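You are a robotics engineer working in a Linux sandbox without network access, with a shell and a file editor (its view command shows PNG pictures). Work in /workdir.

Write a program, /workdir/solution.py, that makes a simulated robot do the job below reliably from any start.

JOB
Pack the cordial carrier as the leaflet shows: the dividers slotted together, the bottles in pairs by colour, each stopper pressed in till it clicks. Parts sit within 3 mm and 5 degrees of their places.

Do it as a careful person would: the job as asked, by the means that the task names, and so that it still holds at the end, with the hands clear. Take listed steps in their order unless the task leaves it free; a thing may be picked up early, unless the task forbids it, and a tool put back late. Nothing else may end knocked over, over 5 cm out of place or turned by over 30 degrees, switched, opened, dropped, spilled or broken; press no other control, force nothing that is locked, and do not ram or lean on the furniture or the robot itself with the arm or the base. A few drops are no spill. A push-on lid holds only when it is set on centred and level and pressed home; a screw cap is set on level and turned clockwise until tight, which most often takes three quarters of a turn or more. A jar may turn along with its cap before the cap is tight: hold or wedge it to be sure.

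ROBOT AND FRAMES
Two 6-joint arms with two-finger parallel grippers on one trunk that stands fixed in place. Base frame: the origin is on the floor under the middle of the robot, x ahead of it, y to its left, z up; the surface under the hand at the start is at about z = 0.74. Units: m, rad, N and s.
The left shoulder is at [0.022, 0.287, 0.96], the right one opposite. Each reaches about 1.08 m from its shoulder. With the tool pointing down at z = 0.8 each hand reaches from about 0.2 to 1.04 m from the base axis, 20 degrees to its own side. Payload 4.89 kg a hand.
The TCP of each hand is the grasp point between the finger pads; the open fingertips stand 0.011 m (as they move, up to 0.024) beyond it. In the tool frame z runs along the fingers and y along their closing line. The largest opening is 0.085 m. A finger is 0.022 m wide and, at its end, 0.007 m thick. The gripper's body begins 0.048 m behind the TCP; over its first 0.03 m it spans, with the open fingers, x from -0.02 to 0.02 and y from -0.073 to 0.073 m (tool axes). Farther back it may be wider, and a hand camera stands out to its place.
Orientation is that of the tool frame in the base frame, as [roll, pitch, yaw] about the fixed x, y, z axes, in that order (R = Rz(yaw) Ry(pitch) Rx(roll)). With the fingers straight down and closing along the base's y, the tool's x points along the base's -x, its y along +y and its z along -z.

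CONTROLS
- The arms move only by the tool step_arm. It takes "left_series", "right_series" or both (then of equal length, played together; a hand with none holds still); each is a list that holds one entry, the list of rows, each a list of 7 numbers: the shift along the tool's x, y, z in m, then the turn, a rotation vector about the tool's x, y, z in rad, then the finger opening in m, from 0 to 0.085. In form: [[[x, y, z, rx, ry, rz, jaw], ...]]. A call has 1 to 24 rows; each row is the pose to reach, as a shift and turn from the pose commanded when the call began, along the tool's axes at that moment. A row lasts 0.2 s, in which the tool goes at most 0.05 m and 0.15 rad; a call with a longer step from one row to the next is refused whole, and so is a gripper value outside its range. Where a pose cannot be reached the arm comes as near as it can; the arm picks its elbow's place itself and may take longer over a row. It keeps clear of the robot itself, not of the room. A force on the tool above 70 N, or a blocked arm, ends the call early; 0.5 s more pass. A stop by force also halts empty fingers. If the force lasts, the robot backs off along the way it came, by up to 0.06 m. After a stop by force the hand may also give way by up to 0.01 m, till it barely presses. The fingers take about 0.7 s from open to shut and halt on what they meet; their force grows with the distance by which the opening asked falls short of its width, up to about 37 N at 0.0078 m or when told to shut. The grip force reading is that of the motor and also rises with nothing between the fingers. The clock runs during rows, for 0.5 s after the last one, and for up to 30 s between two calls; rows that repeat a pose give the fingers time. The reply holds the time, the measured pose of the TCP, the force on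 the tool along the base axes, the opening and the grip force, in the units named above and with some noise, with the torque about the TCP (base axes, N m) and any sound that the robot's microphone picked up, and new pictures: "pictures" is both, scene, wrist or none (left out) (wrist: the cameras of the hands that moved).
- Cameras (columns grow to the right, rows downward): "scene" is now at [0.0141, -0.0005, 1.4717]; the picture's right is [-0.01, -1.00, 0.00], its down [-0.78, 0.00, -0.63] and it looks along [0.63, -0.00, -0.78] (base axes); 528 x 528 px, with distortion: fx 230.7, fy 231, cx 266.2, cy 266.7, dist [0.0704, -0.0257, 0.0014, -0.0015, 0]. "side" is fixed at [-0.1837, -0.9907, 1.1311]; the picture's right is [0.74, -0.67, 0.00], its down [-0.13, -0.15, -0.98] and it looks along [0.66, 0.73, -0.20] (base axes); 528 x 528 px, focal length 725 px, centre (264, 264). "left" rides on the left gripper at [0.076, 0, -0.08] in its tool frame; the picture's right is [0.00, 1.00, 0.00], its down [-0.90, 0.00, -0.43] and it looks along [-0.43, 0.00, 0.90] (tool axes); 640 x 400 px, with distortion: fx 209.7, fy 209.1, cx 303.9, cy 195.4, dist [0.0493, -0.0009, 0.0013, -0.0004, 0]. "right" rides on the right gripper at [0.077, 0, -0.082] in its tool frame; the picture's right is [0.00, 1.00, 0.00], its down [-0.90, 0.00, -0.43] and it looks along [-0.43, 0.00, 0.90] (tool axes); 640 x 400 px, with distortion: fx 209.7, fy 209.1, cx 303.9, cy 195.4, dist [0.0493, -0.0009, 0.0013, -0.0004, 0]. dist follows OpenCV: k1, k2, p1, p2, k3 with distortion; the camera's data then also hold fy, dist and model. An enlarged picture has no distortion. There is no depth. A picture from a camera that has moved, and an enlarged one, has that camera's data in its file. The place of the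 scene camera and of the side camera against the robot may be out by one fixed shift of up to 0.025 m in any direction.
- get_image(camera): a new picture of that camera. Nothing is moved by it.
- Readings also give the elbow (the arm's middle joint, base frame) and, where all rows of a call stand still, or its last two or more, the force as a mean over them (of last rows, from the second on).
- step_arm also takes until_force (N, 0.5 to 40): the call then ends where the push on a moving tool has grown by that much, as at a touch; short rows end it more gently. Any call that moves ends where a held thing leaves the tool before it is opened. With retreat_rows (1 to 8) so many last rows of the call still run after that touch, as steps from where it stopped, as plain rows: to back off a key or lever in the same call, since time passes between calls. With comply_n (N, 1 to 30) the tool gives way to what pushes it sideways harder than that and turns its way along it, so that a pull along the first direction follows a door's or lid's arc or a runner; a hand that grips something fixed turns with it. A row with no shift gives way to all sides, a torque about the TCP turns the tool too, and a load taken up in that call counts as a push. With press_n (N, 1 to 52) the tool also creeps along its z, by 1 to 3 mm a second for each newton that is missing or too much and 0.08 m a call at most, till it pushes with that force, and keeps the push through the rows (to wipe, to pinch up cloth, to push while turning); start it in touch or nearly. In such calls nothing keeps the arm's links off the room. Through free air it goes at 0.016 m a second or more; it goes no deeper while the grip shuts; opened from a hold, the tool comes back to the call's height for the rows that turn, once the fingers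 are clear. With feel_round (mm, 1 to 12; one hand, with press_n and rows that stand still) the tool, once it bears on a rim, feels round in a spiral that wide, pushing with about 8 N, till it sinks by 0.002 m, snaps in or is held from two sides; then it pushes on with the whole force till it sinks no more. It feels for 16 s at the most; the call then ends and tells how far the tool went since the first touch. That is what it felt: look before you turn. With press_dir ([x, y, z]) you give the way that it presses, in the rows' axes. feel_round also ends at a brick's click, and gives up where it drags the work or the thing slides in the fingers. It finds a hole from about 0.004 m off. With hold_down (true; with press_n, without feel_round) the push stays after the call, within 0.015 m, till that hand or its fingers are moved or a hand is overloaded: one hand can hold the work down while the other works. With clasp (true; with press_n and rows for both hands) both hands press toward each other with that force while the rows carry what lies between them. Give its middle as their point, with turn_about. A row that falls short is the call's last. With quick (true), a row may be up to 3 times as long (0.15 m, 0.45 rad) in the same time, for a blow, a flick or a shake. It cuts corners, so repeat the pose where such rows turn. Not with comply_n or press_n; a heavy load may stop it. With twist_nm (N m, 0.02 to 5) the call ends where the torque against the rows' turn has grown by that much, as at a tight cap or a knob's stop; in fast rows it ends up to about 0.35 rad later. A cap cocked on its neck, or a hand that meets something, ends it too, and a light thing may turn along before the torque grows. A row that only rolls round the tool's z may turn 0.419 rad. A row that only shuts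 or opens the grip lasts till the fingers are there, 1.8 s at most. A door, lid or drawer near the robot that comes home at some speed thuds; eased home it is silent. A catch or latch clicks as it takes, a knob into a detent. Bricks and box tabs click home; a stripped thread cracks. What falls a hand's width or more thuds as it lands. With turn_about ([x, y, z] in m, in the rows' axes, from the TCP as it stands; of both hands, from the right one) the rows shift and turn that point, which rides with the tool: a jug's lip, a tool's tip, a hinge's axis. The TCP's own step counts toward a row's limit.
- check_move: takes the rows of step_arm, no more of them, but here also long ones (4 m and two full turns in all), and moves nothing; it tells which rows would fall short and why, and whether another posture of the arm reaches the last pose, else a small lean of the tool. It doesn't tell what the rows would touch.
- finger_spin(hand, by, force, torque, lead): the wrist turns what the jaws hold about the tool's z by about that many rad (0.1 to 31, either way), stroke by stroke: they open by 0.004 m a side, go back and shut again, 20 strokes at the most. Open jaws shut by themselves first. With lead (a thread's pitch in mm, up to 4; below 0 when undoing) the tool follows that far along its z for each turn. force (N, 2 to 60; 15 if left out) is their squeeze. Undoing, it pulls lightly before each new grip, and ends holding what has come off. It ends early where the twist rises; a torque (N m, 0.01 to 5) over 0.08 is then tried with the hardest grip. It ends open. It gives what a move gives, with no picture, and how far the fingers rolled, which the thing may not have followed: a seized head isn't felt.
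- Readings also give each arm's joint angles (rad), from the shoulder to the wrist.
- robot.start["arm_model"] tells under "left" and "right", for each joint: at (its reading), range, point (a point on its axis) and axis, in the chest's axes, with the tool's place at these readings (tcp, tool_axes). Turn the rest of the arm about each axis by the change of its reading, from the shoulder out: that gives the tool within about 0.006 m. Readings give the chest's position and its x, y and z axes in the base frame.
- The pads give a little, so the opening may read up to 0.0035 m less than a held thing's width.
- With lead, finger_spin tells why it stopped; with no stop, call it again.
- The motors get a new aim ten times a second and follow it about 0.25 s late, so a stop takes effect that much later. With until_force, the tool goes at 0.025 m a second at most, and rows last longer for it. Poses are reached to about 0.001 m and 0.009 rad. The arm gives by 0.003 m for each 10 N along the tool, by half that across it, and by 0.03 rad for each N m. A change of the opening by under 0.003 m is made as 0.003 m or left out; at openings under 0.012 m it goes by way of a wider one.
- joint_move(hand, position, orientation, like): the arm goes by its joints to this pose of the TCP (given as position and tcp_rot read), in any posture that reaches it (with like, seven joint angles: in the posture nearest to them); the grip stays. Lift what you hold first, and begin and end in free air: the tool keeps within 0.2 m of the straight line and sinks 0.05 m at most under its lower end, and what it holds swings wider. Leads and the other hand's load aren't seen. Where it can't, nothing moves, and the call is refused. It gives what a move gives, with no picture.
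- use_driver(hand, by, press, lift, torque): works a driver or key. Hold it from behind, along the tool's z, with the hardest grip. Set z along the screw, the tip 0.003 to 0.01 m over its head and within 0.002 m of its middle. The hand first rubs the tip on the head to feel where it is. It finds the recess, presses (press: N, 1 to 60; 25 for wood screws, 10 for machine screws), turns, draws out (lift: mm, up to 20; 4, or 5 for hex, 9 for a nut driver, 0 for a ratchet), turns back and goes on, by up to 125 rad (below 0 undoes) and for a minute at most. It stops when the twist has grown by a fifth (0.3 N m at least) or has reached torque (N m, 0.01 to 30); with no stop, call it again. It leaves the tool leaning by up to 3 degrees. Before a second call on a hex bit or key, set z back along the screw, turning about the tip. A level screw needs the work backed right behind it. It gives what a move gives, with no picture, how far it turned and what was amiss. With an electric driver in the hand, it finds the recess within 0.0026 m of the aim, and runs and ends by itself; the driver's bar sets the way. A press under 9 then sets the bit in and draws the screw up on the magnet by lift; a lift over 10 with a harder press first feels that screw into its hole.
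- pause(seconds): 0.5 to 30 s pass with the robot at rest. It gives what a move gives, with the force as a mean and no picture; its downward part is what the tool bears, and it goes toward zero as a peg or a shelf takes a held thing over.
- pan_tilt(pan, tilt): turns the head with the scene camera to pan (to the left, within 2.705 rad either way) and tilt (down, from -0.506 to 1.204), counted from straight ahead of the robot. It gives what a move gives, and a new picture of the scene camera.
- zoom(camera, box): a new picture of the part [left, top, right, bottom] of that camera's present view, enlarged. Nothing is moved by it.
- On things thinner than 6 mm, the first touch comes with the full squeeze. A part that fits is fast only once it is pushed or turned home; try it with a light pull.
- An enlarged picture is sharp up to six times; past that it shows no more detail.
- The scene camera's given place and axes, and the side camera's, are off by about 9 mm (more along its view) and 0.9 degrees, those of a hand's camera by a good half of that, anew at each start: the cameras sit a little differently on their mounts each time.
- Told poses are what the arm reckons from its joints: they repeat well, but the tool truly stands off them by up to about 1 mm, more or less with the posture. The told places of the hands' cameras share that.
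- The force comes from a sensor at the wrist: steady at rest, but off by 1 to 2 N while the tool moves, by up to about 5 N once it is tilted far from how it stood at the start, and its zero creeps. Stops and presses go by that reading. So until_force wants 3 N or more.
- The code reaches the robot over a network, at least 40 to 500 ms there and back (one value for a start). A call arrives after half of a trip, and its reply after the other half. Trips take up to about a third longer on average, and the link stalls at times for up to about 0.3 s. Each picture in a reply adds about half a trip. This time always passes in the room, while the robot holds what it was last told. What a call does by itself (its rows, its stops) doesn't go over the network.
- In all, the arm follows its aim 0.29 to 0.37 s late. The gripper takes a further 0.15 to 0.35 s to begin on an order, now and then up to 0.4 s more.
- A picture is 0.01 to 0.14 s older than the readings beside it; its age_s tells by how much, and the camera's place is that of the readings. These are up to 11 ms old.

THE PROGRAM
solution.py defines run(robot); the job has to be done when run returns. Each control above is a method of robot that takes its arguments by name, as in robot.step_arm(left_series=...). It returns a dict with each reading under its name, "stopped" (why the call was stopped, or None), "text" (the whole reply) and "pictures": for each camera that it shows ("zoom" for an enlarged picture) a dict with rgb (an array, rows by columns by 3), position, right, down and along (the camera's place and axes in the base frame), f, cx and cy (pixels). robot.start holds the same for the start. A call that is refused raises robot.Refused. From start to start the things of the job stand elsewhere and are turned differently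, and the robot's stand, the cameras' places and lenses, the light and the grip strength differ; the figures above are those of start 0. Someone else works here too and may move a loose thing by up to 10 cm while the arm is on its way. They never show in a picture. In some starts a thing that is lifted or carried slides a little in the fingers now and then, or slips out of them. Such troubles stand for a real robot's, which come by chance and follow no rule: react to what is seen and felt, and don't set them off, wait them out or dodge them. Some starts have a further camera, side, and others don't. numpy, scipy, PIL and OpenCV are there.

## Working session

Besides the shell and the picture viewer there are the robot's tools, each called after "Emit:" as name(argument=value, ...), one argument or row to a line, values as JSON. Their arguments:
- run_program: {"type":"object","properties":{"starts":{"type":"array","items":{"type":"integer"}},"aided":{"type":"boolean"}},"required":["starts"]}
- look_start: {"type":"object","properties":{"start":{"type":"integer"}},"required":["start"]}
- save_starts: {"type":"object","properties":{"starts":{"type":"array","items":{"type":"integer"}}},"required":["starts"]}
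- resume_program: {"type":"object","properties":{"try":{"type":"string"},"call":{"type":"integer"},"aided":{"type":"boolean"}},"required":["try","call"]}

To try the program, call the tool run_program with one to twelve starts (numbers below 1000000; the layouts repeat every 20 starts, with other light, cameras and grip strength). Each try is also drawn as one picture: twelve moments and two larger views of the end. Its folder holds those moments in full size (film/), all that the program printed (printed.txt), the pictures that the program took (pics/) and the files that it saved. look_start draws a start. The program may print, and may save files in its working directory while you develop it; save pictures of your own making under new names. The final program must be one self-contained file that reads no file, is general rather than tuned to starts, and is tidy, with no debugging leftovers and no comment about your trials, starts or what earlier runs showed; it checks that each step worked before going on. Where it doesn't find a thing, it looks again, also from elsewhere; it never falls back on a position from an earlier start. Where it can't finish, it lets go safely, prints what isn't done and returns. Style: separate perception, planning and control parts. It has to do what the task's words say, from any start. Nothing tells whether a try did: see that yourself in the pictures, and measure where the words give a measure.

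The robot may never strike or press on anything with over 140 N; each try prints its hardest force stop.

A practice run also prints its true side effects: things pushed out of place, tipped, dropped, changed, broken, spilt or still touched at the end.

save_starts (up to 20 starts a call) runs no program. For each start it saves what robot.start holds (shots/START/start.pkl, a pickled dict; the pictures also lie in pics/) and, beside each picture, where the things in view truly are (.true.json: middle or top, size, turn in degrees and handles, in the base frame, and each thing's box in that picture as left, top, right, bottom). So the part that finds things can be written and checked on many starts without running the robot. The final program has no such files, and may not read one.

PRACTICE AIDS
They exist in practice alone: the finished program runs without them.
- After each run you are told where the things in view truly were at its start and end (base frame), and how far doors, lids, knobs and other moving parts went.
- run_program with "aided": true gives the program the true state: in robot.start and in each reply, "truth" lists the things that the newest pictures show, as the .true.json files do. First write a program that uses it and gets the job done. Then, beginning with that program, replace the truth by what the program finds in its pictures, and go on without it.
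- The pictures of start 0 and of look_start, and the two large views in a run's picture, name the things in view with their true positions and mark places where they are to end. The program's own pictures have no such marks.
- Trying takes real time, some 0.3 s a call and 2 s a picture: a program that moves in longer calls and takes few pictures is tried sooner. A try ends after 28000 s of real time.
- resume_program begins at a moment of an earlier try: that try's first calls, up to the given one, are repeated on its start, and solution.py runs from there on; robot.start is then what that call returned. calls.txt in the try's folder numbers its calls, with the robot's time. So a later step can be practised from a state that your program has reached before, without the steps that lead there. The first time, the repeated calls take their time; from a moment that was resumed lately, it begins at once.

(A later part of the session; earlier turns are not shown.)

```bash
cd /workdir && cat src/e_control*
```

```text
# ------------------------------------------------------------------- control

WIDE_OPEN = 85 * MM
CREEP = 2.5 * MM        # length of a row while feeling for something
NOTCH = np.r_[[1 * MM] * 3, [0.5 * DEG] * 3]    # the least step that the arm makes


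class Setback(Exception):
    """A step did not go as planned."""


class Link:
    """The line to the robot; it keeps the newest readings and counts the clicks heard."""

    def __init__(self, robot):
        self.robot, self.readings, self.clicks = robot, robot.start, 0

    def command(self, tool, **arguments):
        try:
            reply = getattr(self.robot, tool)(**arguments)
        except self.robot.Refused as refusal:
            raise Setback(f"{tool} was refused: {refusal}") from refusal
        self.readings = {**self.readings, **reply}
        self.clicks += any(line.startswith("heard") and ("snap" in line or "click" in line)
                           for line in reply["text"].splitlines())
        return reply


class Eye:
    """One of the robot's cameras."""

    def __init__(self, link, name):
        self.link, self.name, self.camera = link, name, Camera()
        self.picture = link.readings["pictures"][name]

    def told_place(self):
        return told_pose(self.picture)

    def look(self, screens, target=None, radius=0.0):
        """A new view of all that the camera sees, or an enlarged one of a ball around a target."""
        if target is None:
            self.picture = self.link.command("get_image", camera=self.name)["pictures"][self.name]
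            return View(self.picture, self.camera, screens)
        local = transform(inverse(self.told_place() @ self.camera.mount), target + self.camera.drift)
        scale, size = self.picture["f"] / max(local[2], 0.01), np.array(self.picture["rgb"].shape[1::-1])
        half = size * np.clip(scale * radius / size.min(), 1 / 12, 1 / 2)
        middle = np.clip(local[:2] * scale + (self.picture["cx"], self.picture["cy"]), half, size - half)
        frame_box = [int(round(edge)) for edge in np.r_[middle - half, middle + half]]
        return View(self.link.command("zoom", camera=self.name, box=frame_box)["pictures"]["zoom"], self.camera, screens)


class Head(Eye):
    def __init__(self, link):
        super().__init__(link, "scene")
        self.camera.grain = 0.8 * MM

    def turn(self, pan, down):
        self.picture = self.link.command("pan_tilt", pan=pan, tilt=down)["pictures"][self.name]


class Arm(Eye):
    """One arm, with its gripper and its camera."""

    def __init__(self, link, side):
        super().__init__(link, side)
        chest = frame(link.readings["chest position"])
        chest[:3, :3] = np.transpose(link.readings["chest axes"])
        self.linkage = Linkage(link.readings["arm_model"][side], chest)
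        self.bracket = inverse(self.pose) @ told_pose(self.picture)
        self.opening = WIDE_OPEN
        self.load = None        # the thing between the fingers, with its pose in the hand's frame
        self.load_seen_at = None    # where the hand was when that pose was last measured

    @property
    def pose(self):
        position, turn = (self.link.readings[f"{self.name}_{key}"] for key in ("position", "tcp_rot"))
        return frame(position - self.camera.drift, *turn[::-1]) @ TOOL_FROM_HAND

    @property
    def width(self):
        return max(self.link.readings[f"{self.name}_width"], 0.0)

    @property
    def held(self):
        return Thing(self.load.kind, self.pose @ self.load.pose)

    @property
    def load_solids(self):
        return self.held.solids if self.load else []

    @property
    def balls(self):
        balls = hand_balls(self.width)
        return np.r_[balls, load_balls(self.load.kind, self.load.pose)] if self.load else balls

    @property
    def fingers(self):
        return [(solid, self.pose) for solid in finger_solids(self.width)]

    def told_place(self):
        return shifted(self.pose, self.camera.drift) @ self.bracket

    def view(self, target=None, radius=0.0):
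        return self.look(self.fingers, target, radius)

    def steps_to(self, poses):
        """The shift and turn, in the tool's axes, from where the hand is to each pose."""
        steps = TOOL_FROM_HAND @ inverse(self.pose) @ np.array(poses) @ TOOL_FROM_HAND
        return np.c_[steps[:, :3, 3], Rotation.from_matrix(steps[:, :3, :3]).as_rotvec()]

    def play(self, steps, force=None):
        """Runs one call's rows, with a force only till the hand meets that much. Tells whether it did."""
        rows = np.c_[steps, np.full(len(steps), self.opening)].tolist()
        guard = {"until_force": force} if force else {}
        stopped = self.link.command("step_arm", **{f"{self.name}_series": [rows]}, **guard)["stopped"] or ""
        if "left the tool" in stopped:
            self.link.command("pause", seconds=1)
        if self.load and self.width < 2 * MM:
            name = self.load.kind.name
            self.release(20 * MM)
            raise Setback(f"the {name} slipped out of the fingers")
        if stopped and not force:
            raise Setback(f"the {self.name} hand was stopped: {stopped}")
        return bool(stopped)

    def follow(self, poses, stride=0.04, force=None):
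        """Moves through the poses and checks that the hand arrives, unless it meets the given force."""
        path = spaced(self.pose, poses, stride)
        for first in range(0, len(path), 22):
            part = path[first:first + 22]
            if self.play(self.steps_to(part + part[-1:]), force):
                return True
            if not force and (abs(self.steps_to(part[-1:])) > 5 * NOTCH).any():
                raise Setback(f"the {self.name} hand fell short of its aim")
        return False

    def settle(self, goal):
        """Moves straight to a pose close by, as exactly as the arm can."""
        if (abs(self.steps_to([goal])) > 4 * NOTCH).any():
            self.follow([goal], 0.015)
        for _ in range(3):
            step = np.round(self.steps_to([goal]) / NOTCH) * NOTCH
            if step.any():
                self.play(np.r_[step, step])

    def feel(self, goal, force, stride=CREEP):
        """Creeps toward a pose till it meets a force or is held up. Tells whether it met anything."""
        if self.follow([goal], stride, force):
            return True
        lag = self.steps_to([goal])
        if (abs(lag) < 3 * NOTCH).all():
            return False
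        self.play(-np.r_[lag, lag])     # takes the motors' aim back to where the hand was held up
        return True

    def grip(self, opening):
        if opening != self.opening:
            self.opening = opening
            self.play(np.zeros((2, 6)))

    def carry(self, kind, pose):
        self.load, self.load_seen_at = Thing(kind, pose), self.pose

    def release(self, opening):
        self.load = None
        self.grip(opening)


def spaced(start, poses, stride):
    """Poses that lead from the start through the given ones, each no more than a row from the last."""
    path = []
    for pose in poses:
        gap = inverse(start) @ pose
        shift, turn = gap[:3, 3], Rotation.from_matrix(gap[:3, :3]).as_rotvec()
        count = int(max(length(shift) / stride, length(turn) / 0.13)) + 1
        path += [start @ twist(shift * share, turn * share) for share in np.arange(1, count + 1) / count]
        start = pose
    return path
```

```bash
cd /workdir && cat src/d_planning*
```

```text
# ------------------------------------------------------------------ planning

BACK_OFF = 45 * MM      # distance along the fingers from which a grasp is begun
HOVER = 28 * MM         # height of a carried thing over the first thing that it could meet
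LEAST_ROOM = 1.2 * MM
LEAST_SLACK = 7 * MM    # how much of its stretch the arm keeps in reserve
STEEPEST = 56 * DEG     # lean of the hand
CEILING = TABLE_HEIGHT + 0.11   # things up to this height are allowed for everywhere, as they may have been moved


class Linkage:
    """The build of one arm, read from its model: where its links lie for a pose of the hand."""

    def __init__(self, model, chest):
        points, tcp = transform(chest, model["point"]), transform(chest, model["tcp"])
        axes = np.array(model["axis"]) @ chest[:3, :3].T
        self.shoulder = np.r_[points[0, :2], points[1, 2]]
        self.stretch = sum(length(np.cross(points[b] - points[a], axes[1])) for a, b in ((1, 3), (3, 4)))
        self.offset = (points[5] - points[0]) @ axes[1]
        self.wrist = abs((points[6] - points[5]) @ axes[5])
        self.tool = abs((tcp - points[5]) @ axes[6])
        self.spin_limit = model["range"][6][1]

    def solve(self, hands):
        """The bearing of the arm, its spare stretch, the spin of its last joint and its wrist's points."""
        up = hands[..., :3, 2]
        wrist = hands[..., :3, 3] + self.tool * up
        out = (wrist - self.shoulder)[..., :2]
        bearing = np.arctan2(out[..., 1], out[..., 0]) - np.arcsin(np.clip(self.offset / length(out), -1, 1))
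        across = frame(yaw=bearing)[..., :3, 1]
        ahead = unit(np.cross(across, up))
        knuckle = wrist - self.wrist * ahead
        hub = knuckle - self.offset * across
        spin = np.arctan2(-(ahead * hands[..., :3, 1]).sum(-1), (ahead * hands[..., :3, 0]).sum(-1))
        forearm = hub + 0.12 * unit(self.shoulder + (0, 0, 0.1) - hub)
        slack = self.stretch - length(hub - self.shoulder)
        return bearing, slack, spin, np.stack([wrist, knuckle, hub, forearm], -2)

    def strain(self, hands, reserve=1.0):
        """How awkward each pose is for the arm; infinite where it lacks this share of the usual reserves."""
        bearing, slack, spin, _ = self.solve(hands)
        inward = -bearing * np.sign(self.shoulder[1])
        possible = ((slack > reserve * LEAST_SLACK) & (slack < 0.57 - reserve * 0.02)
                    & (abs(spin) < self.spin_limit - reserve * 0.3) & (inward < (55 - reserve * 5) * DEG))
        strain = np.maximum(0.035 - slack, 0) / 0.02 + (spin / 2.5) ** 2 + np.maximum(inward - 0.4, 0) * 3
        return np.where(possible, strain, np.inf)

    def coordinates(self, hand):
        """Position, yaw, pitch and roll of a pose, with the yaw counted the way the wrist can turn."""
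        yaw, pitch, roll = angles(hand)
        bearing = self.solve(hand)[0]
        return np.r_[hand[:3, 3], bearing + wrap(yaw - bearing), pitch, roll]

    def draw_in(self, hands):
        """The poses, each drawn toward the shoulder as far as it takes to reach it."""
        for _ in range(4):
            bearing, slack, _, _ = self.solve(hands)
            hands = shifted(hands, np.minimum(slack - LEAST_SLACK, 0)[..., None] * frame(yaw=bearing)[..., :3, 0])
        return hands


def hand_balls(opening):
    """Balls (x, y, z, radius) that cover the hand and its camera, in the hand's frame."""
    face, tip = opening / 2 / MM, -fingertip(opening) / MM
    finger = [(x, face + y, tip + z, 0) for x in (-11, -5.5, 0, 5.5, 11)
              for y, z in ((0, 0), (7, 0), (0, 7), (7.5, 7), (0, 14), (9, 14), (0, 22), (15, 22), (0, 32))]
    finger += [(x, face + 11 + share * (42 - face), tip + 36 + share * (32 - tip), 11 + 9 * share)
               for x in (-4, 4) for share in (0, 0.25, 0.5, 0.75, 1)]
    body = [(0, -20, 68, 22), (0, 20, 68, 22), (0, 0, 105, 42), (0, 0, 140, 42), (0, 0, 180, 48),
            (-80, 0, 100, 27), (-52, 0, 115, 22), *((46, y, z, 19) for y in (-10, 10) for z in (88, 112))]
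    return np.vstack([finger, np.array(finger) * (1, -1, 1, 1), body]) * MM


def load_balls(kind, hold):
    """Points all over a held thing, as balls in the hand's frame."""
    spans = zip(kind.corners.min(0), kind.corners.max(0))
    points = grid(*(np.linspace(low, high, 2 + int((high - low) / 0.02)) for low, high in spans))
    points = points[np.min([solid.distance(points) for solid in kind.bulk], 0) < 0.1 * MM]
    points = transform(hold, np.r_[kind.corners, points])
    return np.c_[points, np.zeros(len(points))]


def clearance(centres, radii, solids, limit=0.04):
    """The least gap between each set of balls and the solids, up to a limit."""
    flat, radii = centres.reshape(-1, 3), np.broadcast_to(radii, centres.shape[:-1]).ravel()
    low, high = flat - (radii + limit)[:, None], flat + (radii + limit)[:, None]
    gaps = np.full(len(flat), limit)
    for solid, pose in solids:
        corners = transform(pose, solid.corners)
        near = np.flatnonzero(low[:, 2] < corners[:, 2].max())
        near = near[((high[near] > corners.min(0)) & (low[near] < corners.max(0))).all(1)]
        gaps[near] = np.minimum(gaps[near], solid.distance(transform(inverse(pose), flat[near])) - radii[near])
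    return gaps.reshape(centres.shape[:-1]).min(-1)


def room(linkage, hands, balls, solids, limit=0.04):
    """The least gap between the solids and the hand with its wrist, at each pose."""
    centres = np.concatenate([transform(hands, balls[:, :3]), linkage.solve(hands)[3]], -2)
    return clearance(centres, np.r_[balls[:, 3], 0.065, 0.065, 0.065, 0.055], solids, limit)


def between(start, end):
    """An even number of poses, close together, from one set of coordinates up to another."""
    count = 2 * int(np.ceil(max(length(end[:3] - start[:3]) / 0.032, length(end[3:] - start[3:]) / 0.125)))
    steps = start + np.linspace(0, 1, count + 1)[1:, None] * (end - start)
    return frame(steps[:, :3], *steps[:, 3:].T)


def plan_route(linkage, start, goal, balls, solids):
    """Up, across and down: the legs of the lowest way with good room, else of the roomiest; or None."""
    first, last = linkage.coordinates(start), linkage.coordinates(goal)
    needed = min(LEAST_ROOM, room(linkage, np.array([start, goal]), balls, solids).min() - MM)
    best, best_room = None, -np.inf
    for height in max(first[2], last[2]) + np.arange(0, 0.24, 0.015):
        corners = [first, np.r_[first[:2], height, first[3:]], np.r_[last[:2], height, last[3:]], last]
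        legs = [linkage.draw_in(between(a, b)) for a, b in zip(corners, corners[1:])]
        poses = np.concatenate([start[None], *legs, goal[None]])
        if np.isinf(linkage.strain(poses[1:], reserve=0.3)).any():
            continue
        gaps = room(linkage, poses, balls, solids)
        headroom = (transform(poses, balls[:, :3])[..., 2] - balls[:, 3]).min(1) - CEILING
        crossing = np.minimum(gaps, headroom)[len(legs[0]):len(legs[0]) + len(legs[1]) + 1].min()
        if gaps.min() >= needed and crossing > best_room + MM:
            best, best_room = legs, crossing
            if crossing >= HOVER + 5 * MM:
                break
    return best


def kept_low(linkage, start, goal, legs, balls, solids):
    """A route whose crossing is only as high as what lies under it, so that nothing can fall far from the hand."""
    up, across, down = legs
    if not len(across):
        return legs
    lowered = np.array([raised(across, -sink) for sink in np.arange(0, 0.2, 0.01)])
    roomy = (room(linkage, lowered, balls, solids) > HOVER + 5 * MM) & np.isfinite(linkage.strain(lowered, 0.3))
    lowest = lowered[np.maximum(np.cumprod(roomy, 0).sum(0) - 1, 0), np.arange(len(across)), 2, 3]
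    lowest[[0, -1]] = np.maximum(lowest[[0, -1]], (start[2, 3], goal[2, 3]))
    steps = np.arange(len(across))
    across = across.copy()
    across[:, 2, 3] = (lowest - 0.012 * abs(steps[:, None] - steps)).max(1)
    return up[up[:, 2, 3] <= across[0, 2, 3]], across, down[down[:, 2, 3] <= across[-1, 2, 3] + 0.1 * MM]


def plan_views(linkage, target, distance, ray, yaw, pitch):
    """Poses of the hand from which its camera sees a target along about this ray, best first."""
    yaws, pitches, ahead, aside = DEG * grid(range(-180, 180, 15), range(-32, 25, 8), (3, 10, 17), (-20, -10, 0, 10, 20)).T
    hands = frame(yaw=yaws, pitch=pitches)
    rays = (hands[:, :3, :3] @ unit(np.c_[np.tan(ahead), np.tan(aside), -np.ones_like(ahead)])[..., None])[..., 0]
    hands = shifted(hands, target - distance * rays - transform(hands, HAND_CAMERA))
    cost = (length(rays - unit(np.array(ray, float))) / (5 * DEG) + abs(wrap(yaws - yaw)) / (30 * DEG)
            + (abs(pitches - pitch) + abs(ahead - 10 * DEG) + abs(aside) / 2) / (15 * DEG) + linkage.strain(hands))
    order = np.argsort(cost)[:30]
    return hands[order[np.isfinite(cost[order])]]


@dataclass(eq=False)
class Grasp:
    pose: np.ndarray    # of the hand, in the thing's frame
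    width: float
    cost: float
    doubt: float = 3.5 * MM     # by how much the width may turn out otherwise


def pinch(height, lean, depth, width, cost=0.0, aside=0):
    """A grasp whose fingertips reach depth past the point at this height on a thing's axis."""
    pose = frame((0, 0, height * MM), pitch=lean * DEG)
    return Grasp(pose @ frame((aside * MM, 0, fingertip(width * MM) - depth * MM)), width * MM, cost)


def stopper_grasps():
    """Grasps of the head from all leans, best with much of it on the pads and its side to the camera."""
    side = np.outer(np.linspace(14, 26, 13) * MM, (0, 0, 1))
    grasps = []
    for lean, depth, aside in grid(range(-150, 151, 10), (3.5, 6, 9), (-5, 0, 5)):
        grasp = pinch(20, lean, depth, 25, aside=aside)
        x, _, z = transform(inverse(grasp.pose), side).T
        missed = np.sum((abs(x) > 11 * MM) | (z < -fingertip(grasp.width)))
        end_on = unit(transform(grasp.pose, HAND_CAMERA) - STOPPER.middle)[2] > np.cos(24 * DEG)
        if missed <= 5:
            grasps.append(replace(grasp, cost=0.15 * missed + 0.08 * abs(aside) + 3 * end_on))
    return grasps


def overhead_grasps(thing):
    """Grasps from straight above that close on a small thing from any side, however it lies."""
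    grasps = []
    for yaw, aside, height in grid(range(0, 360, 15), (-6, 0, 6), (3, 5, 7)):
        axes = frame(thing.middle, yaw * DEG)
        corners = transform(inverse(axes) @ thing.pose, thing.kind.corners)
        low, high = corners.min(0), corners.max(0)
        width = round(high[1] - low[1], 3)
        hand = axes @ frame((aside * MM, low[1] + width / 2, low[2] + height * MM + fingertip(width)))
        grasps.append(Grasp(inverse(thing.pose) @ hand, width, 0.1 * (abs(aside) + height), 12 * MM))
    return grasps


BOTTLE_GRASPS = ([pinch(115, lean, 18, 23.6) for lean in range(-24, 25, 8)]
                 + [pinch(52, sign * lean, 12, 46, 1) for lean in range(35, 91, 5) for sign in (-1, 1)])
GRASPS = {SHORT: [pinch(52, lean, 11, 6) for lean in range(-20, 21, 10)],
          HANDLE: [pinch(126, lean, 22, 6) for lean in range(-20, 21, 10)],
          STOPPER: stopper_grasps(), **dict.fromkeys(BOTTLES, BOTTLE_GRASPS)}


@dataclass(eq=False)
class Transfer:
    """One arm's way to take a thing from where it rests to a seat or to a spot on the mat."""
    side: str
    thing: Thing
    grasp: Grasp
    opening: float
    start: np.ndarray   # the thing's pose, turned about its axis to suit the grasp
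    goal: np.ndarray
    cost: float
    seat: Seat = None


def turns(kind, pose):
    """The poses with a level y axis in which a thing is the same to look at and to hold."""
    free = kind.round and abs(np.sin(tilt(pose))) < 0.1
    return pose @ frame(yaw=np.arange(0, 360, 15 if free else 180) * DEG)


def backed_off(hands):
    return hands @ frame((0, 0, BACK_OFF))


def hover_shift(seat):
    """From where a thing is to be put to where it is first brought."""
    return np.array([0, 0, HOVER + seat.depth]) + seat.standoff if seat else np.array([0, 0, HOVER])


def lift_height(thing, solids):
    """How far a thing has to rise to be free of what it stands in."""
    points = load_balls(thing.kind, thing.pose)[:, :3]
    rises = np.arange(20, 150, 10) * MM
    gaps = clearance(points + np.outer(rises, (0, 0, 1))[:, None], 0, solids)
    return rises[np.argmax(gaps >= min(4 * MM, gaps.max()))]


def pose_costs(linkage, hands, above, grasps, gap, solids):
    """What it costs to hold each grasp (rows) in each pose (columns); infinite where it cannot be done."""
    costs = (linkage.strain(hands) + linkage.strain(backed_off(hands)) + linkage.strain(shifted(hands, above))) / 2
    costs = np.where(tilt(hands) <= STEEPEST, costs + (tilt(hands) / (25 * DEG)) ** 2, np.inf)
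    for width in {grasp.width for grasp in grasps}:
        tried = np.isfinite(costs) & np.array([grasp.width == width for grasp in grasps])[:, None]
        if tried.any():
            balls = hand_balls(width + 2 * gap)
            gaps = np.minimum(room(linkage, hands[tried], balls, solids, 8 * MM),
                              room(linkage, hands[tried] @ frame((0, 0, 20 * MM)), balls, solids, 8 * MM))
            costs[tried] += np.where(gaps > LEAST_ROOM, (8 * MM - gaps) / (4 * MM), np.inf)
    return costs


def plan_transfer(linkages, world, thing, goals, seat=None, extra=0.0, choice=None):
    """The cheapest way to bring a thing to one of the goals, each with its extra cost; or None."""
    kind, solids = thing.kind, world.solids(without=thing)
    starts, lift = turns(kind, thing.pose), np.array([0, 0, lift_height(thing, solids)])
    options = []
    for (side, linkage), (gap, gap_cost) in itertools.product(linkages.items(), ((7 * MM, 0), (3.5 * MM, 1.2))):
        grasps = [grasp for grasp in choice or GRASPS[kind] if tilt(goals @ grasp.pose).min() <= STEEPEST]
        holds = np.array([grasp.pose for grasp in grasps])[:, None]
        taking = pose_costs(linkage, starts @ holds, lift, grasps, gap, solids)
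        taking += np.array([grasp.cost for grasp in grasps])[:, None] + gap_cost + 3 * (side != world.side_of(thing))
        for chosen in np.array_split(np.argsort(taking.min(1)), range(8, len(grasps), 8)):
            chosen = chosen[np.isfinite(taking[chosen]).any(1)]
            if not len(chosen):
                break
            putting = extra + pose_costs(linkage, goals @ holds[chosen], hover_shift(seat),
                                         [grasps[g] for g in chosen], gap, solids)
            spins = [linkage.solve(poses @ holds[chosen])[2] for poses in (starts, goals)]
            costs = taking[chosen][..., None] + putting[:, None] + 0.4 * abs(spins[0][..., None] - spins[1][:, None])
            for g, cost in zip(chosen, costs):
                s, e = np.unravel_index(cost.argmin(), cost.shape)
                if np.isfinite(cost[s, e]):
                    options.append(Transfer(side, thing, grasps[g], grasps[g].width + 2 * gap,
                                            starts[s], goals[e], cost[s, e], seat))
            if np.isfinite(costs).any():
                break
    for option in sorted(options, key=lambda option: option.cost)[:12]:
        hold = option.grasp.pose
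        balls = np.r_[hand_balls(option.grasp.width), load_balls(kind, inverse(hold))]
        if plan_route(linkages[option.side], shifted(option.start @ hold, lift),
                      shifted(option.goal @ hold, hover_shift(seat)), balls, solids) is not None:
            return option
    return None


def free_spots(world, thing, count=7):
    """Open spots on the mat, well apart, with a cost that grows with their distance from the carrier."""
    spots = transform(world.mat.pose, grid(np.arange(-110, 71, 20), np.arange(-340, 341, 20), [0]) * MM)
    others = [solid for solid in world.solids(without=thing) if solid[0] not in (MAT_SLAB, TABLE)]
    gaps = clearance(spots[:, None] + np.outer((5, 30), (0, 0, MM)), 0, others, 0.1)
    costs = (0.1 - gaps) / 0.025 + length(spots - thing.middle) / 0.3 + length(spots - world.carrier.middle) / 0.3
    usable = (gaps > thing.kind.corners[:, 0].max() + 15 * MM) & (length((spots - thing.middle)[:, :2]) > 0.05)
    chosen = []
    for index in np.argsort(costs):
        if usable[index] and len(chosen) < count and all(length(spots[index] - spots[k]) > 0.07 for k in chosen):
            chosen.append(index)
    return spots[chosen], costs[chosen]


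def righting_costs(linkage, kind, poses, solids):
    """What it would cost to take a thing that lies in each of the poses so that it can be stood up."""
    grasps = [grasp for grasp in GRASPS[kind] if 90 * DEG - STEEPEST <= tilt(grasp.pose) <= STEEPEST]
    holds = np.array([grasp.pose for grasp in grasps])[:, None]
    return np.min([pose_costs(linkage, poses @ frame(yaw=flip) @ holds, hover_shift(None), grasps, 7 * MM, solids)
                   for flip in (0, np.pi)], (0, 1))


def laid_out(kind, poses, spots):
    """The poses, moved so that the thing rests on each of the spots in turn."""
    offsets = transform(poses, kind.middle)
    offsets[:, 2] = transform(poses, kind.corners)[..., 2].min(1)
    return np.concatenate([shifted(poses, spot - offsets) for spot in spots])


def plan_detour(linkages, world, thing):
    """A way to set a thing down on the mat, nearer to upright or at least easier to take; or None."""
    spots, costs = free_spots(world, thing)
    if not len(spots):
        return None
    kind, lean, headings = thing.kind, tilt(thing.pose), np.arange(0, 360, 15) * DEG
    for rest in (0, 90) if 30 * DEG < lean < 135 * DEG else (90,) if lean > 90 * DEG else (0,):
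        poses = frame(yaw=headings, pitch=rest * DEG)
        if rest:
            poses = np.concatenate([poses[::2], poses[::2] @ frame(yaw=np.pi)])
        goals = raised(laid_out(kind, poses, spots), 3 * MM if lean > 135 * DEG else 0)
        extra = np.repeat(costs, len(poses))
        if rest:
            extra += righting_costs(linkages[world.side_of(thing)], kind, goals, world.solids(without=thing))
        plan = plan_transfer(linkages, world, thing, goals, extra=extra)
        if plan:
            return plan
    if kind is STOPPER:
        goals = laid_out(kind, frame(yaw=headings) @ thing.pose, spots)
        extra = np.repeat(costs, len(headings))
        return plan_transfer(linkages, world, thing, goals, extra=extra, choice=overhead_grasps(thing))
    return None


def plan_step(linkages, world, seat):
    """The next transfer toward filling a seat: straight there if any thing allows it; or None."""
    things = [thing for thing in world.loose if thing.kind is seat.kind]
    goals = turns(seat.kind, world.place_of(seat))
    plans = [plan_transfer(linkages, world, thing, goals, seat) for thing in things]
    if not any(plans) and seat.kind.round:
        plans = [plan_detour(linkages, world, thing) for thing in things]
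    return min(filter(None, plans), key=lambda plan: plan.cost, default=None)


def plan_return(linkage, hand, balls, load, world, home):
    """Where to put a held thing back: where it came from if there is a way, else on an open spot; or None."""
    spots, _ = free_spots(world, Thing(load.kind, home))
    poses = frame(yaw=np.array([0, 45, -45, 90, -90]) * DEG) @ home
    for pose in (home, *(laid_out(load.kind, poses, spots) if len(spots) else ())):
        if plan_route(linkage, hand, shifted(pose, hover_shift(None)) @ inverse(load.pose), balls, world.solids()):
            return pose
    return None


def plan_showing(linkage, hand, balls, solids):
    """A pose, straight over or at this one, in which a held board shows its face to the head."""
    rises, yaws = grid((0, 0.02, 0.04), np.arange(-90, 91, 15) * DEG).T
    hands = shifted(frame(yaw=yaws) @ shifted(hand, -hand[:3, 3]), hand[:3, 3] + np.outer(rises, (0, 0, 1)))
    facing = abs(hands[:, :2, 1] @ unit(hand[:2, 3]))
    costs = linkage.strain(hands) / 2 + 8 * np.maximum(0.85 - facing, 0) + abs(yaws) / 2 + 20 * rises
    costs[room(linkage, hands, balls, solids) < 15 * MM] = np.inf
    return hands[costs.argmin()] if np.isfinite(costs.min()) else hand


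def plan_press(linkage, hand, top, solids):
    """A pose, near the hand's, in which the shut fingertips bear on the middle of a stopper's top."""
    yaw = angles(hand)[0]
    yaws, pitches = (grid(range(-90, 91, 15), range(-24, 25, 4)) * DEG).T
    hands = frame(yaw=yaw + yaws, pitch=pitches)
    edges = np.c_[np.clip(pitches / (8 * DEG), -1, 1) * 11 * MM, 0 * pitches, -fingertip(0) + 0 * pitches]
    hands = shifted(hands, top - (hands[:, :3, :3] @ edges[..., None])[..., 0])
    costs = linkage.strain(raised(hands, 25 * MM)) + abs(pitches) / (6 * DEG) + abs(yaws) / (60 * DEG)
    costs[room(linkage, raised(hands, -2 * MM), hand_balls(0), solids) < 3 * MM] = np.inf
    return hands[costs.argmin()] if np.isfinite(costs.min()) else None
```

```bash
cd /workdir && cat src/b_models*; cat dev/build.sh; cat dev/rel.py; cat dev/fin.py
```

```text
# -------------------------------------------------------------------- models

def band(value, low, high, soft):
    """One between low and high, fading to zero outside them."""
    return np.clip(np.minimum(value - low, high - value) / (2 * soft) + 0.5, 0, 1)


@dataclass(frozen=True)
class Colour:
    """A range of hue (degrees) and chroma, in a picture balanced so that the mat is grey."""
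    hue: tuple
    chroma: tuple

    def __call__(self, rgb):
        total = rgb.sum(-1) + 30
        warm = (rgb[..., 0] - rgb[..., 1]) / total
        sallow = (rgb[..., 1] - rgb[..., 2]) / total
        return (band(np.arctan2(sallow, warm) / DEG, *self.hue, 3)
                * band(np.hypot(warm, sallow), *self.chroma, 0.015))


ANY = Colour((-360, 360), (-1, 9))
GREY = Colour((-360, 360), (-1, 0.06))
WOOD = Colour((12, 54), (0.07, 0.36))
TAN = Colour((28, 56), (0.07, 0.36))
BROWN = Colour((-14, 28), (0.05, 0.3))
GREEN = Colour((102, 175), (0.06, 1))
YELLOW = Colour((53, 98), (0.09, 1))
RED = Colour((-10, 17), (0.28, 1))
PURPLE = Colour((-85, -12), (0.06, 1))
VIVID = Colour((43, 200), (0.16, 1))


def dark(rgb):
    return band(rgb.mean(-1), -255, 80, 20)


@dataclass(eq=False)
class Kind:
    """A sort of thing. Its frame has the origin at the foot and z up when the thing is packed."""
    name: str
    looks: tuple            # (solid, colour) pairs whose outlines show in a picture
    bulk: tuple             # solids that take up room
    rests: tuple = (0,)     # tilts in degrees at which it comes to rest
    round: bool = False
    glass: tuple = ()       # solids that show by their outlines alone
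    faces: tuple = ()       # flat faces whose rims show within its outline
    clear: float = 0.3      # score from which it counts as seen
    play: tuple = (0, 0)    # how far it may miss its seat along its x and y and still go in

    def __post_init__(self):
        self.corners = np.vstack([solid.corners for solid in self.bulk])
        self.middle = self.looks[0][0].middle
        self.radius = length(self.corners - self.middle).max()
        self.height = self.corners[:, 2].max()


def bottle(name, colour):
    cordial = (lathe((21, 3.5), (21, 65.8), (19.7, 72.3), (10.7, 84.8)), lathe((8.8, 93.5), (8.8, 94.5)))
    glass = (lathe((21, 0), (23, 2.5), (23, 66.3), (21.7, 72.8), (12.5, 85.8)), lathe((12, 113.2), (12, 118)))
    bulk = (lathe((23, 0), (23, 72), (12, 88), sides=12), lathe((12, 88), (12, 118), sides=12))
    return Kind(name, tuple((solid, colour) for solid in cordial), bulk, (0, 90), True, glass,
                clear=0.2, play=(1.5 * MM, 1.5 * MM))


TABLE_HEIGHT = 0.74
MAT_THICKNESS = 11 * MM
MAT_SLAB = box((-150, 150), (-400, 400), (-11, 0))
RACK = box((-125, 25), (-370, -280), (0, 18))
STANDS = (box((-85, -15), (-164, -146), (0, 15)), box((-85, -15), (-224, -206), (0, 15)),
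          box((76, 94), (-305, -165), (0, 20)))
TABLE = box((-900, 900), (-1200, 1200), (-200, -11))
LEAFLET = Solid([(x, y, z) for y in (-280, 220) for x, z in ((180, -11), (260, 330), (450, 330), (450, -11))])
MAT = Kind("mat", ((MAT_SLAB, GREY),), (MAT_SLAB, RACK, *STANDS))

CARRIER = Kind("carrier", ((box((-61.75, 61.75), (-89.75, 89.75), (0, 70)), WOOD),),
               (box((-62, -53), (-90, 90), (0, 70)), box((53, 62), (-90, 90), (0, 70)),
                box((-62, 62), (-90, -81), (0, 70)), box((-62, 62), (81, 90), (0, 70)),
                box((-62, 62), (-90, 90), (0, 8))))

SHORT_BOARD = plate((53, 0), (56, 10), (56, 62))
SHORT = Kind("short divider", ((SHORT_BOARD, WOOD),), (SHORT_BOARD,), clear=0.4, play=(3 * MM, 1.2 * MM))

HANDLE_BOARDS = (plate((81, 0), (84, 10), (84, 62), (58, 92)), plate((58, 92), (53, 126), (44, 134)))
HANDLE = Kind("handle divider", tuple((board, GREEN) for board in HANDLE_BOARDS), HANDLE_BOARDS,
              clear=0.2, play=(3 * MM, 1.2 * MM))

ELDERFLOWER = bottle("yellow bottle", YELLOW)
ROSEHIP = bottle("red bottle", RED)
SLOE = bottle("purple bottle", PURPLE)
BOTTLES = (ELDERFLOWER, ROSEHIP, SLOE)

STOPPER = Kind("stopper",
               ((lathe((12.5, 14.1), (12.5, 26), (11, 27.5)), BROWN),
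                (lathe((5.9, 0), (7.1, 1.9), (7.1, 14.1)), TAN)),
               (lathe((12.5, 13.5), (12.5, 27.5), sides=16), lathe((7.2, 0), (7.2, 13.5), sides=16)),
               (0, 67, 90, 180), True, faces=(lathe((11, 27.4), (11, 27.6)),), play=(1.2 * MM, 1.2 * MM))


@dataclass(eq=False)
class Thing:
    kind: Kind
    pose: np.ndarray
    score: float = 1.0      # how well the pictures bear it out, from 0 to 1

    @property
    def middle(self):
        return transform(self.pose, self.kind.middle)

    @property
    def solids(self):
        return [(solid, self.pose) for solid in self.kind.bulk]

    def at_height(self, height):
        return replace(self, pose=raised(self.pose, height - self.pose[2, 3]))


@dataclass(eq=False)
class Seat:
    """A place in the carrier that the leaflet gives to a thing."""
    name: str
    kind: Kind
    pose: np.ndarray                # in the carrier's frame, or in that of the thing under it
    depth: float                    # how far the thing is guided on its way down
    standoff: tuple = (0, 0, 0)     # shift that keeps it clear of its neighbours till then
    under: "Seat" = None


def leaflet():
    """The steps of the leaflet in their order, each a list of seats."""
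    def at(*position):
        return np.array(position) * MM

    steps = [[Seat(f"{side} short divider", SHORT, frame(at(0, y, 8)), 62 * MM)
              for side, y in (("left", 28), ("right", -28))],
             [Seat("handle divider", HANDLE, frame(at(0, 0, 8), yaw=90 * DEG), 62 * MM)]]
    for kind, y in zip(BOTTLES, (56, 0, -56)):
        steps.append([Seat(f"{row} {kind.name}", kind, frame(at(x, y, 8)), 62 * MM, at(x / 4, 0, 0))
                      for row, x in (("far", 28), ("near", -28))])
    steps.append([Seat(f"stopper of the {seat.name}", STOPPER, frame(at(0, 0, 104.5)), 13.5 * MM, under=seat)
                  for row in zip(*steps[2:]) for seat in row])
    return steps


class World:
    """What is known of the things on the table."""

    def __init__(self):
        self.mat = self.carrier = None
        self.steps = leaflet()
        self.seats = [seat for step in self.steps for seat in step]
        self.loose = []         # things that have still to be packed
        self.packed = {}        # for each filled seat, its thing's pose in the carrier's frame
        self.clutter = {}       # for each side, solids round other things on the table

    def place_of(self, seat):
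        """The pose that a seat's thing is to have."""
        return self.carrier.pose @ (self.packed[seat.under] if seat.under else np.eye(4)) @ seat.pose

    def thing_in(self, seat):
        return Thing(seat.kind, self.carrier.pose @ self.packed[seat])

    def missing(self):
        """How many things of each kind are neither packed nor known to lie anywhere."""
        wanted = Counter(seat.kind for seat in self.seats if seat not in self.packed)
        return wanted - Counter(thing.kind for thing in self.loose)

    def forget(self, side):
        self.loose = [thing for thing in self.loose if self.side_of(thing) != side]

    def side_of(self, thing):
        return "left" if transform(inverse(self.mat.pose), thing.middle)[1] > 0 else "right"

    def things(self, without=None):
        return [self.carrier, *(self.thing_in(seat) for seat in self.packed if seat is not without),
                *(thing for thing in self.loose if thing is not without)]

    def solids(self, without=None):
        """Everything that the hand has to keep clear of."""
        if self.carrier is None:
            return []
        return [*self.mat.solids, (TABLE, self.mat.pose), (LEAFLET, self.mat.pose),
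                *((solid, np.eye(4)) for solids in self.clutter.values() for solid in solids),
                *(solid for thing in self.things(without) for solid in thing.solids)]

    def screens(self, thing, without=None):
        """The solids near a thing that may hide part of it."""
        near = [other for other in self.things(without)
                if 1 * MM < length(other.middle - thing.middle) < 0.16 and other is not thing]
        return [(solid, other.pose) for other in near
                for solid in (other.kind.bulk[:1] if other.kind.glass else other.kind.bulk)]

    def levels(self, spot):
        """The heights of the surfaces on which a thing at this spot may rest."""
        x, y, _ = transform(inverse(self.mat.pose), spot)
        if LEAFLET.distance(np.array([x, y, 0])) < 5 * MM:
            return np.array([])
        beyond = max(abs(x) - MAT_SLAB.corners[-1, 0], abs(y) - MAT_SLAB.corners[-1, 1])
        heights = [0.0] * int(beyond < 12 * MM) + [-MAT_THICKNESS] * int(beyond > -6 * MM)
        heights += [RACK.corners[-1, 2]] * int(RACK.distance(np.array([x, y, 9 * MM])) < 0)
        return self.mat.pose[2, 3] + np.array(heights)

    def bears(self, thing):
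        """Whether there is something under a thing for it to rest on."""
        foot = transform(thing.pose, thing.kind.corners)[:, 2].min()
        in_carrier = CARRIER.looks[0][0].distance(transform(inverse(self.carrier.pose), thing.middle)) < 0
        return not in_carrier and any(abs(foot - self.levels(thing.middle)) < 7 * MM)


# The hand's frame is the tool's turned over: z runs from the TCP up to the wrist,
# y along the closing line, and the camera rides on the -x side.
TOOL_FROM_HAND = np.diag([-1.0, 1.0, -1.0, 1.0])
HAND_CAMERA = np.array([-76, 0, 81]) * MM
HAND_BODY = box((-105, 60), (-45, 45), (75, 260))


def fingertip(width):
    """How far the fingertips stand beyond the TCP at an opening."""
    return np.sqrt(0.0575 ** 2 - (width / 2 - 0.0055) ** 2) - 0.033


def finger_solids(width):
    """The fingers and their links, in the hand's frame and a little oversize."""
    face, tip = width / 2 / MM - 0.5, -fingertip(width) / MM - 1.5
    solids = []
    for side in (-1, 1):
        pad = [(x, side * y, z) for x in (-12.5, 12.5)
               for y, z in ((face, tip), (face + 10, tip), (face + 20, tip + 22),
                            (face + 20, tip + 45), (face, tip + 45))]
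        link = [(x, side * y, z) for x in (-20, 20)
                for y, z in ((face + 4, tip + 36), (face + 22, tip + 30), (75, 60), (75, 90), (0, 90), (0, 46))]
        solids += [Solid(pad), Solid(link)]
    return solids


def finger_pads(width):
    """The two pads as a kind of thing in the hand's frame, and the solids that hide their backs."""
    face, tip = width / 2 / MM, -fingertip(width) / MM
    profile = [(4.4 + 7 * np.sin(a), 7 - 7 * np.cos(a)) for a in np.linspace(0, np.pi / 2, 5)] + [(11.4, 37.5)]
    pads = [Solid([(edge * x, side * (face + y), tip + z) for x, z in profile for edge in (-1, 1) for y in (0.1, 7.3)])
            for side in (-1, 1)]
    backs = [box((-14, 14), (side * (face + 3), side * (face + 25)), (tip + 8, tip + 50)) for side in (-1, 1)]
    return Kind("pads", tuple((pad, dark) for pad in pads), tuple(pads)), [*backs, box((-20, 20), (-60, 60), (tip + 35, 60))]

#!/bin/bash
cd /workdir; python - "$@" <<'P'
import sys,glob
s='\n'.join(open(f).read() for f in sorted(glob.glob('src/*.py')))
if 'final' not in sys.argv: s+=open('dev/tail.py').read()
if len(sys.argv)>2: s+='\nREPLAY=(%r,%d)\n'%('/workdir/runs/'+sys.argv[1]+'/log.pkl',int(sys.argv[2]))
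open('solution.py','w').write(s)
P
import sys,pickle,numpy as np
def show(run,a,b,name):
    L=pickle.load(open('runs/'+run+'/log.pkl','rb')); print(run)
    for i in range(a,b):
        n,kw,r=L[i]; t=r.get('truth'); t=t['things'] if isinstance(t,dict) else t
        s='left' if 'left_series' in kw else 'right'
        if n!='step_arm': continue
        p=np.array(r[s+'_position']); x=min([x for x in t if x['name'].startswith(name)],key=lambda x:np.linalg.norm(np.array(x['centre'])-p+[0,0,.05]))
        print(i,len(kw[s+'_series'][0]),kw.get('until_force') or '',*(p*1000).round(1),'yaw%.0f'%np.degrees(r[s+'_tcp_rot'][2]),'w%.1f'%(r[s+'_width']*1000),*r[s+'_contact_force'],'|',*x['centre'],x['tilt'])
show(sys.argv[1],int(sys.argv[2]),int(sys.argv[3]),sys.argv[4])
"""offsets of packed parts from their places, from the truth in aided logs"""
import sys,pickle,numpy as np
for d in sys.argv[1:]:
    L=pickle.load(open(d+'/log.pkl','rb')); Ts=[]
    for _,_,r in L:
        t=r.get('truth'); t=t['things'] if isinstance(t,dict) else t
        if t: Ts.append(t)
    car=[x for T in Ts for x in T if x['name'].startswith('bottle carrier')]
    c0,c1=car[0],car[-1]; T=Ts[-1]; out=[]
    for c in (c1,c0):
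        a=np.radians(c['yaw']+90); R=np.array([[np.cos(a),np.sin(a)],[-np.sin(a),np.cos(a)]]); w={}
        for x in T:
            k=x['name'][:4]; p=R@(np.array(x['centre'])-c['centre'])[:2]*1000
            P={'shor':[(0,28),(0,-28)],'hand':[(0,0)],'elde':[(28,56),(-28,56)],'rose':[(28,0),(-28,0)],'sloe':[(28,-56),(-28,-56)]}.get(k)
            if P: w[k]=max(w.get(k,0),min(np.hypot(*(p-q)) for q in P))
        out.append(' '.join('%.1f'%w.get(k,-1) for k in('shor','hand','elde','rose','sloe')))
    print(d[5:],'moved',((np.array(c1['centre'])-c0['centre'])[:2]*1000).round(1),'%.1f'%(c1['yaw']-c0['yaw']),'| rel',out[0],'| abs',out[1],'| n',len(T))
print(c1)
```

```bash
cd /workdir && ls runs | tail -30 && python dev/rel.py 020_start44 300 330 rose 2>&1 | head -50; python dev/rel.py 020_start44 300 330 sloe | head -40; cat dev/rel2.py
```

```text
015_start38
015_start39
015_start52
016_start39
017_start40
017_start41
017_start42
017_start43
017_start44
017_start45
017_start46
017_start47
017_start48
017_start49
017_start50
017_start51
018_start49
019_start49
020_start44
020_start49
020_start53
020_start54
020_start55
020_start56
020_start57
020_start58
020_start59
020_start62
020_start64
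020_start72
020_start44
300 2  584.9 -38.8 1060.7 yaw150 w22.8 0.1 -0.5 -2.4 | 0.56 0.155 0.81 0
301 4  584.0 -39.3 969.9 yaw150 w22.8 0.1 0.0 -2.3 | 0.56 0.155 0.81 0
305 3  592.0 -38.6 956.5 yaw150 w22.8 -0.2 -0.4 -2.3 | 0.56 0.155 0.81 0
306 2  593.0 -39.5 956.3 yaw150 w22.8 0.0 0.0 -2.4 | 0.56 0.155 0.81 0
307 2  592.2 -39.1 956.6 yaw150 w22.8 0.2 -0.1 -2.3 | 0.56 0.155 0.81 0
308 2  592.2 -39.3 956.1 yaw150 w22.8 0.1 -0.6 -2.2 | 0.56 0.155 0.81 0
309 23 7 592.4 -38.8 901.9 yaw150 w22.8 -0.1 -0.4 -1.5 | 0.56 0.155 0.81 0
310 16 7 591.5 -39.3 882.2 yaw150 w22.8 -0.2 -0.2 -2.2 | 0.56 0.155 0.81 0
311 2  591.5 -39.4 882.1 yaw150 w22.8 -0.9 0.1 3.5 | 0.56 0.155 0.81 0
312 2  591.5 -39.4 882.2 yaw150 w38.0 0.0 -0.4 0.0 | 0.56 0.155 0.81 0
313 6  592.6 -39.9 925.0 yaw150 w38.0 0.1 -0.9 -0.7 | 0.56 0.155 0.81 0
315 2  593.7 -37.9 926.8 yaw150 w38.0 -0.3 -0.6 -1.1 | 0.56 0.155 0.81 0
316 2  593.8 -37.8 926.9 yaw150 w38.0 -0.2 -0.8 -0.7 | 0.56 0.155 0.81 0
317 2  593.8 -37.8 926.8 yaw150 w38.0 0.1 -0.3 -0.6 | 0.56 0.155 0.81 0
318 20 7 593.7 -37.9 881.8 yaw150 w38.0 -0.1 -0.3 -0.1 | 0.56 0.155 0.81 0
319 2  593.7 -37.9 881.8 yaw151 w22.8 0.0 0.0 -0.1 | 0.56 0.155 0.81 0
320 2  593.5 -37.7 886.6 yaw151 w22.4 0.1 -0.7 -2.7 | 0.56 0.155 0.81 0
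321 2  593.5 -37.8 888.4 yaw151 w22.4 -0.3 -0.3 -2.8 | 0.56 0.155 0.81 0
322 2  593.5 -37.8 887.5 yaw151 w22.4 -0.4 -0.5 -2.8 | 0.56 0.155 0.81 0
323 2  591.4 -38.8 887.6 yaw151 w22.4 0.7 -0.5 -3.1 | 0.56 0.155 0.81 0
324 9 7 591.8 -38.7 881.7 yaw151 w22.4 0.2 -0.6 -2.1 | 0.56 0.155 0.81 0
325 2  592.1 -38.8 881.6 yaw150 w22.4 0.7 -0.2 2.3 | 0.56 0.155 0.81 0
326 2  592.0 -38.7 881.7 yaw150 w37.6 -0.1 -0.4 -0.1 | 0.56 0.155 0.81 0
327 6  591.6 -38.7 924.4 yaw150 w37.6 -0.2 -0.9 -0.7 | 0.56 0.155 0.81 0
329 2  590.5 -41.7 926.4 yaw150 w37.6 0.2 -0.5 -0.7 | 0.56 0.155 0.81 0
020_start44
300 2  584.9 -38.8 1060.7 yaw150 w22.8 0.1 -0.5 -2.4 | 0.683 0.105 0.81 0
301 4  584.0 -39.3 969.9 yaw150 w22.8 0.1 0.0 -2.3 | 0.683 0.105 0.81 0
305 3  592.0 -38.6 956.5 yaw150 w22.8 -0.2 -0.4 -2.3 | 0.683 0.105 0.81 0
306 2  593.0 -39.5 956.3 yaw150 w22.8 0.0 0.0 -2.4 | 0.683 0.105 0.81 0
307 2  592.2 -39.1 956.6 yaw150 w22.8 0.2 -0.1 -2.3 | 0.683 0.105 0.81 0
308 2  592.2 -39.3 956.1 yaw150 w22.8 0.1 -0.6 -2.2 | 0.683 0.105 0.81 0
309 23 7 592.4 -38.8 901.9 yaw150 w22.8 -0.1 -0.4 -1.5 | 0.683 0.105 0.81 0
310 16 7 591.5 -39.3 882.2 yaw150 w22.8 -0.2 -0.2 -2.2 | 0.683 0.105 0.81 0
311 2  591.5 -39.4 882.1 yaw150 w22.8 -0.9 0.1 3.5 | 0.683 0.105 0.81 0
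312 2  591.5 -39.4 882.2 yaw150 w38.0 0.0 -0.4 0.0 | 0.683 0.105 0.81 0
313 6  592.6 -39.9 925.0 yaw150 w38.0 0.1 -0.9 -0.7 | 0.683 0.105 0.81 0
315 2  593.7 -37.9 926.8 yaw150 w38.0 -0.3 -0.6 -1.1 | 0.683 0.105 0.81 0
316 2  593.8 -37.8 926.9 yaw150 w38.0 -0.2 -0.8 -0.7 | 0.683 0.105 0.81 0
317 2  593.8 -37.8 926.8 yaw150 w38.0 0.1 -0.3 -0.6 | 0.683 0.105 0.81 0
318 20 7 593.7 -37.9 881.8 yaw150 w38.0 -0.1 -0.3 -0.1 | 0.683 0.105 0.81 0
319 2  593.7 -37.9 881.8 yaw151 w22.8 0.0 0.0 -0.1 | 0.683 0.105 0.81 0
320 2  593.5 -37.7 886.6 yaw151 w22.4 0.1 -0.7 -2.7 | 0.683 0.105 0.81 0
321 2  593.5 -37.8 888.4 yaw151 w22.4 -0.3 -0.3 -2.8 | 0.683 0.105 0.81 0
322 2  593.5 -37.8 887.5 yaw151 w22.4 -0.4 -0.5 -2.8 | 0.683 0.105 0.81 0
323 2  591.4 -38.8 887.6 yaw151 w22.4 0.7 -0.5 -3.1 | 0.683 0.105 0.81 0
324 9 7 591.8 -38.7 881.7 yaw151 w22.4 0.2 -0.6 -2.1 | 0.683 0.105 0.81 0
325 2  592.1 -38.8 881.6 yaw150 w22.4 0.7 -0.2 2.3 | 0.683 0.105 0.81 0
326 2  592.0 -38.7 881.7 yaw150 w37.6 -0.1 -0.4 -0.1 | 0.683 0.105 0.81 0
327 6  591.6 -38.7 924.4 yaw150 w37.6 -0.2 -0.9 -0.7 | 0.683 0.105 0.81 0
329 2  590.5 -41.7 926.4 yaw150 w37.6 0.2 -0.5 -0.7 | 0.683 0.105 0.81 0
import sys,pickle,numpy as np
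from scipy.spatial.transform import Rotation as R
from collections import Counter
A=[]
for d in sys.argv[1:]:
    L=pickle.load(open(d+'/log.pkl','rb')); out=[]
    tr=lambda r:(lambda t:t['things'] if isinstance(t,dict) else t)(r.get('truth'))
    for i in range(2,len(L)-1):
        n,kw,r=L[i]
        if n!='step_arm' or L[i-1][0]!='step_arm': continue
        s='left' if 'left_series' in kw else 'right'; q=L[i-1][2]
        if not(q[s+'_grip_force']>10 and r[s+'_grip_force']<5 and q[s+'_width']>.015 and tr(r) and tr(q)): continue
        p=np.array(r[s+'_position'])
        if abs(p[2]-.882)>.02 or q[s+'_width']>.03: continue
        f=lambda r:min(tr(r),key=lambda x:np.linalg.norm(np.array(x['centre'])-p+[0,0,.063]))
        a,b=f(q),f(L[i+1][2])
        if 'gift' not in a['name'] or p[2]-a['centre'][2]>.078 and a['centre'][2]<.8185 and p[2]>.895: continue
        M=R.from_euler('xyz',r[s+'_tcp_rot']).as_matrix(); m=(np.array(b['centre'])-a['centre'])*1000@M
        out.append('(%.0f,%.0f|F%.0f)'%(m[0]+0.01,m[1]+0.01,q[s+'_contact_force'][2]-r[s+'_contact_force'][2])); A.append(np.hypot(*m[:2])); g=q[s+'_grip_force']
    print(d[9:],'g%.0f'%g,' '.join(out).replace('-0','0'))
print(sorted(Counter(np.round(A)).items()))
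```

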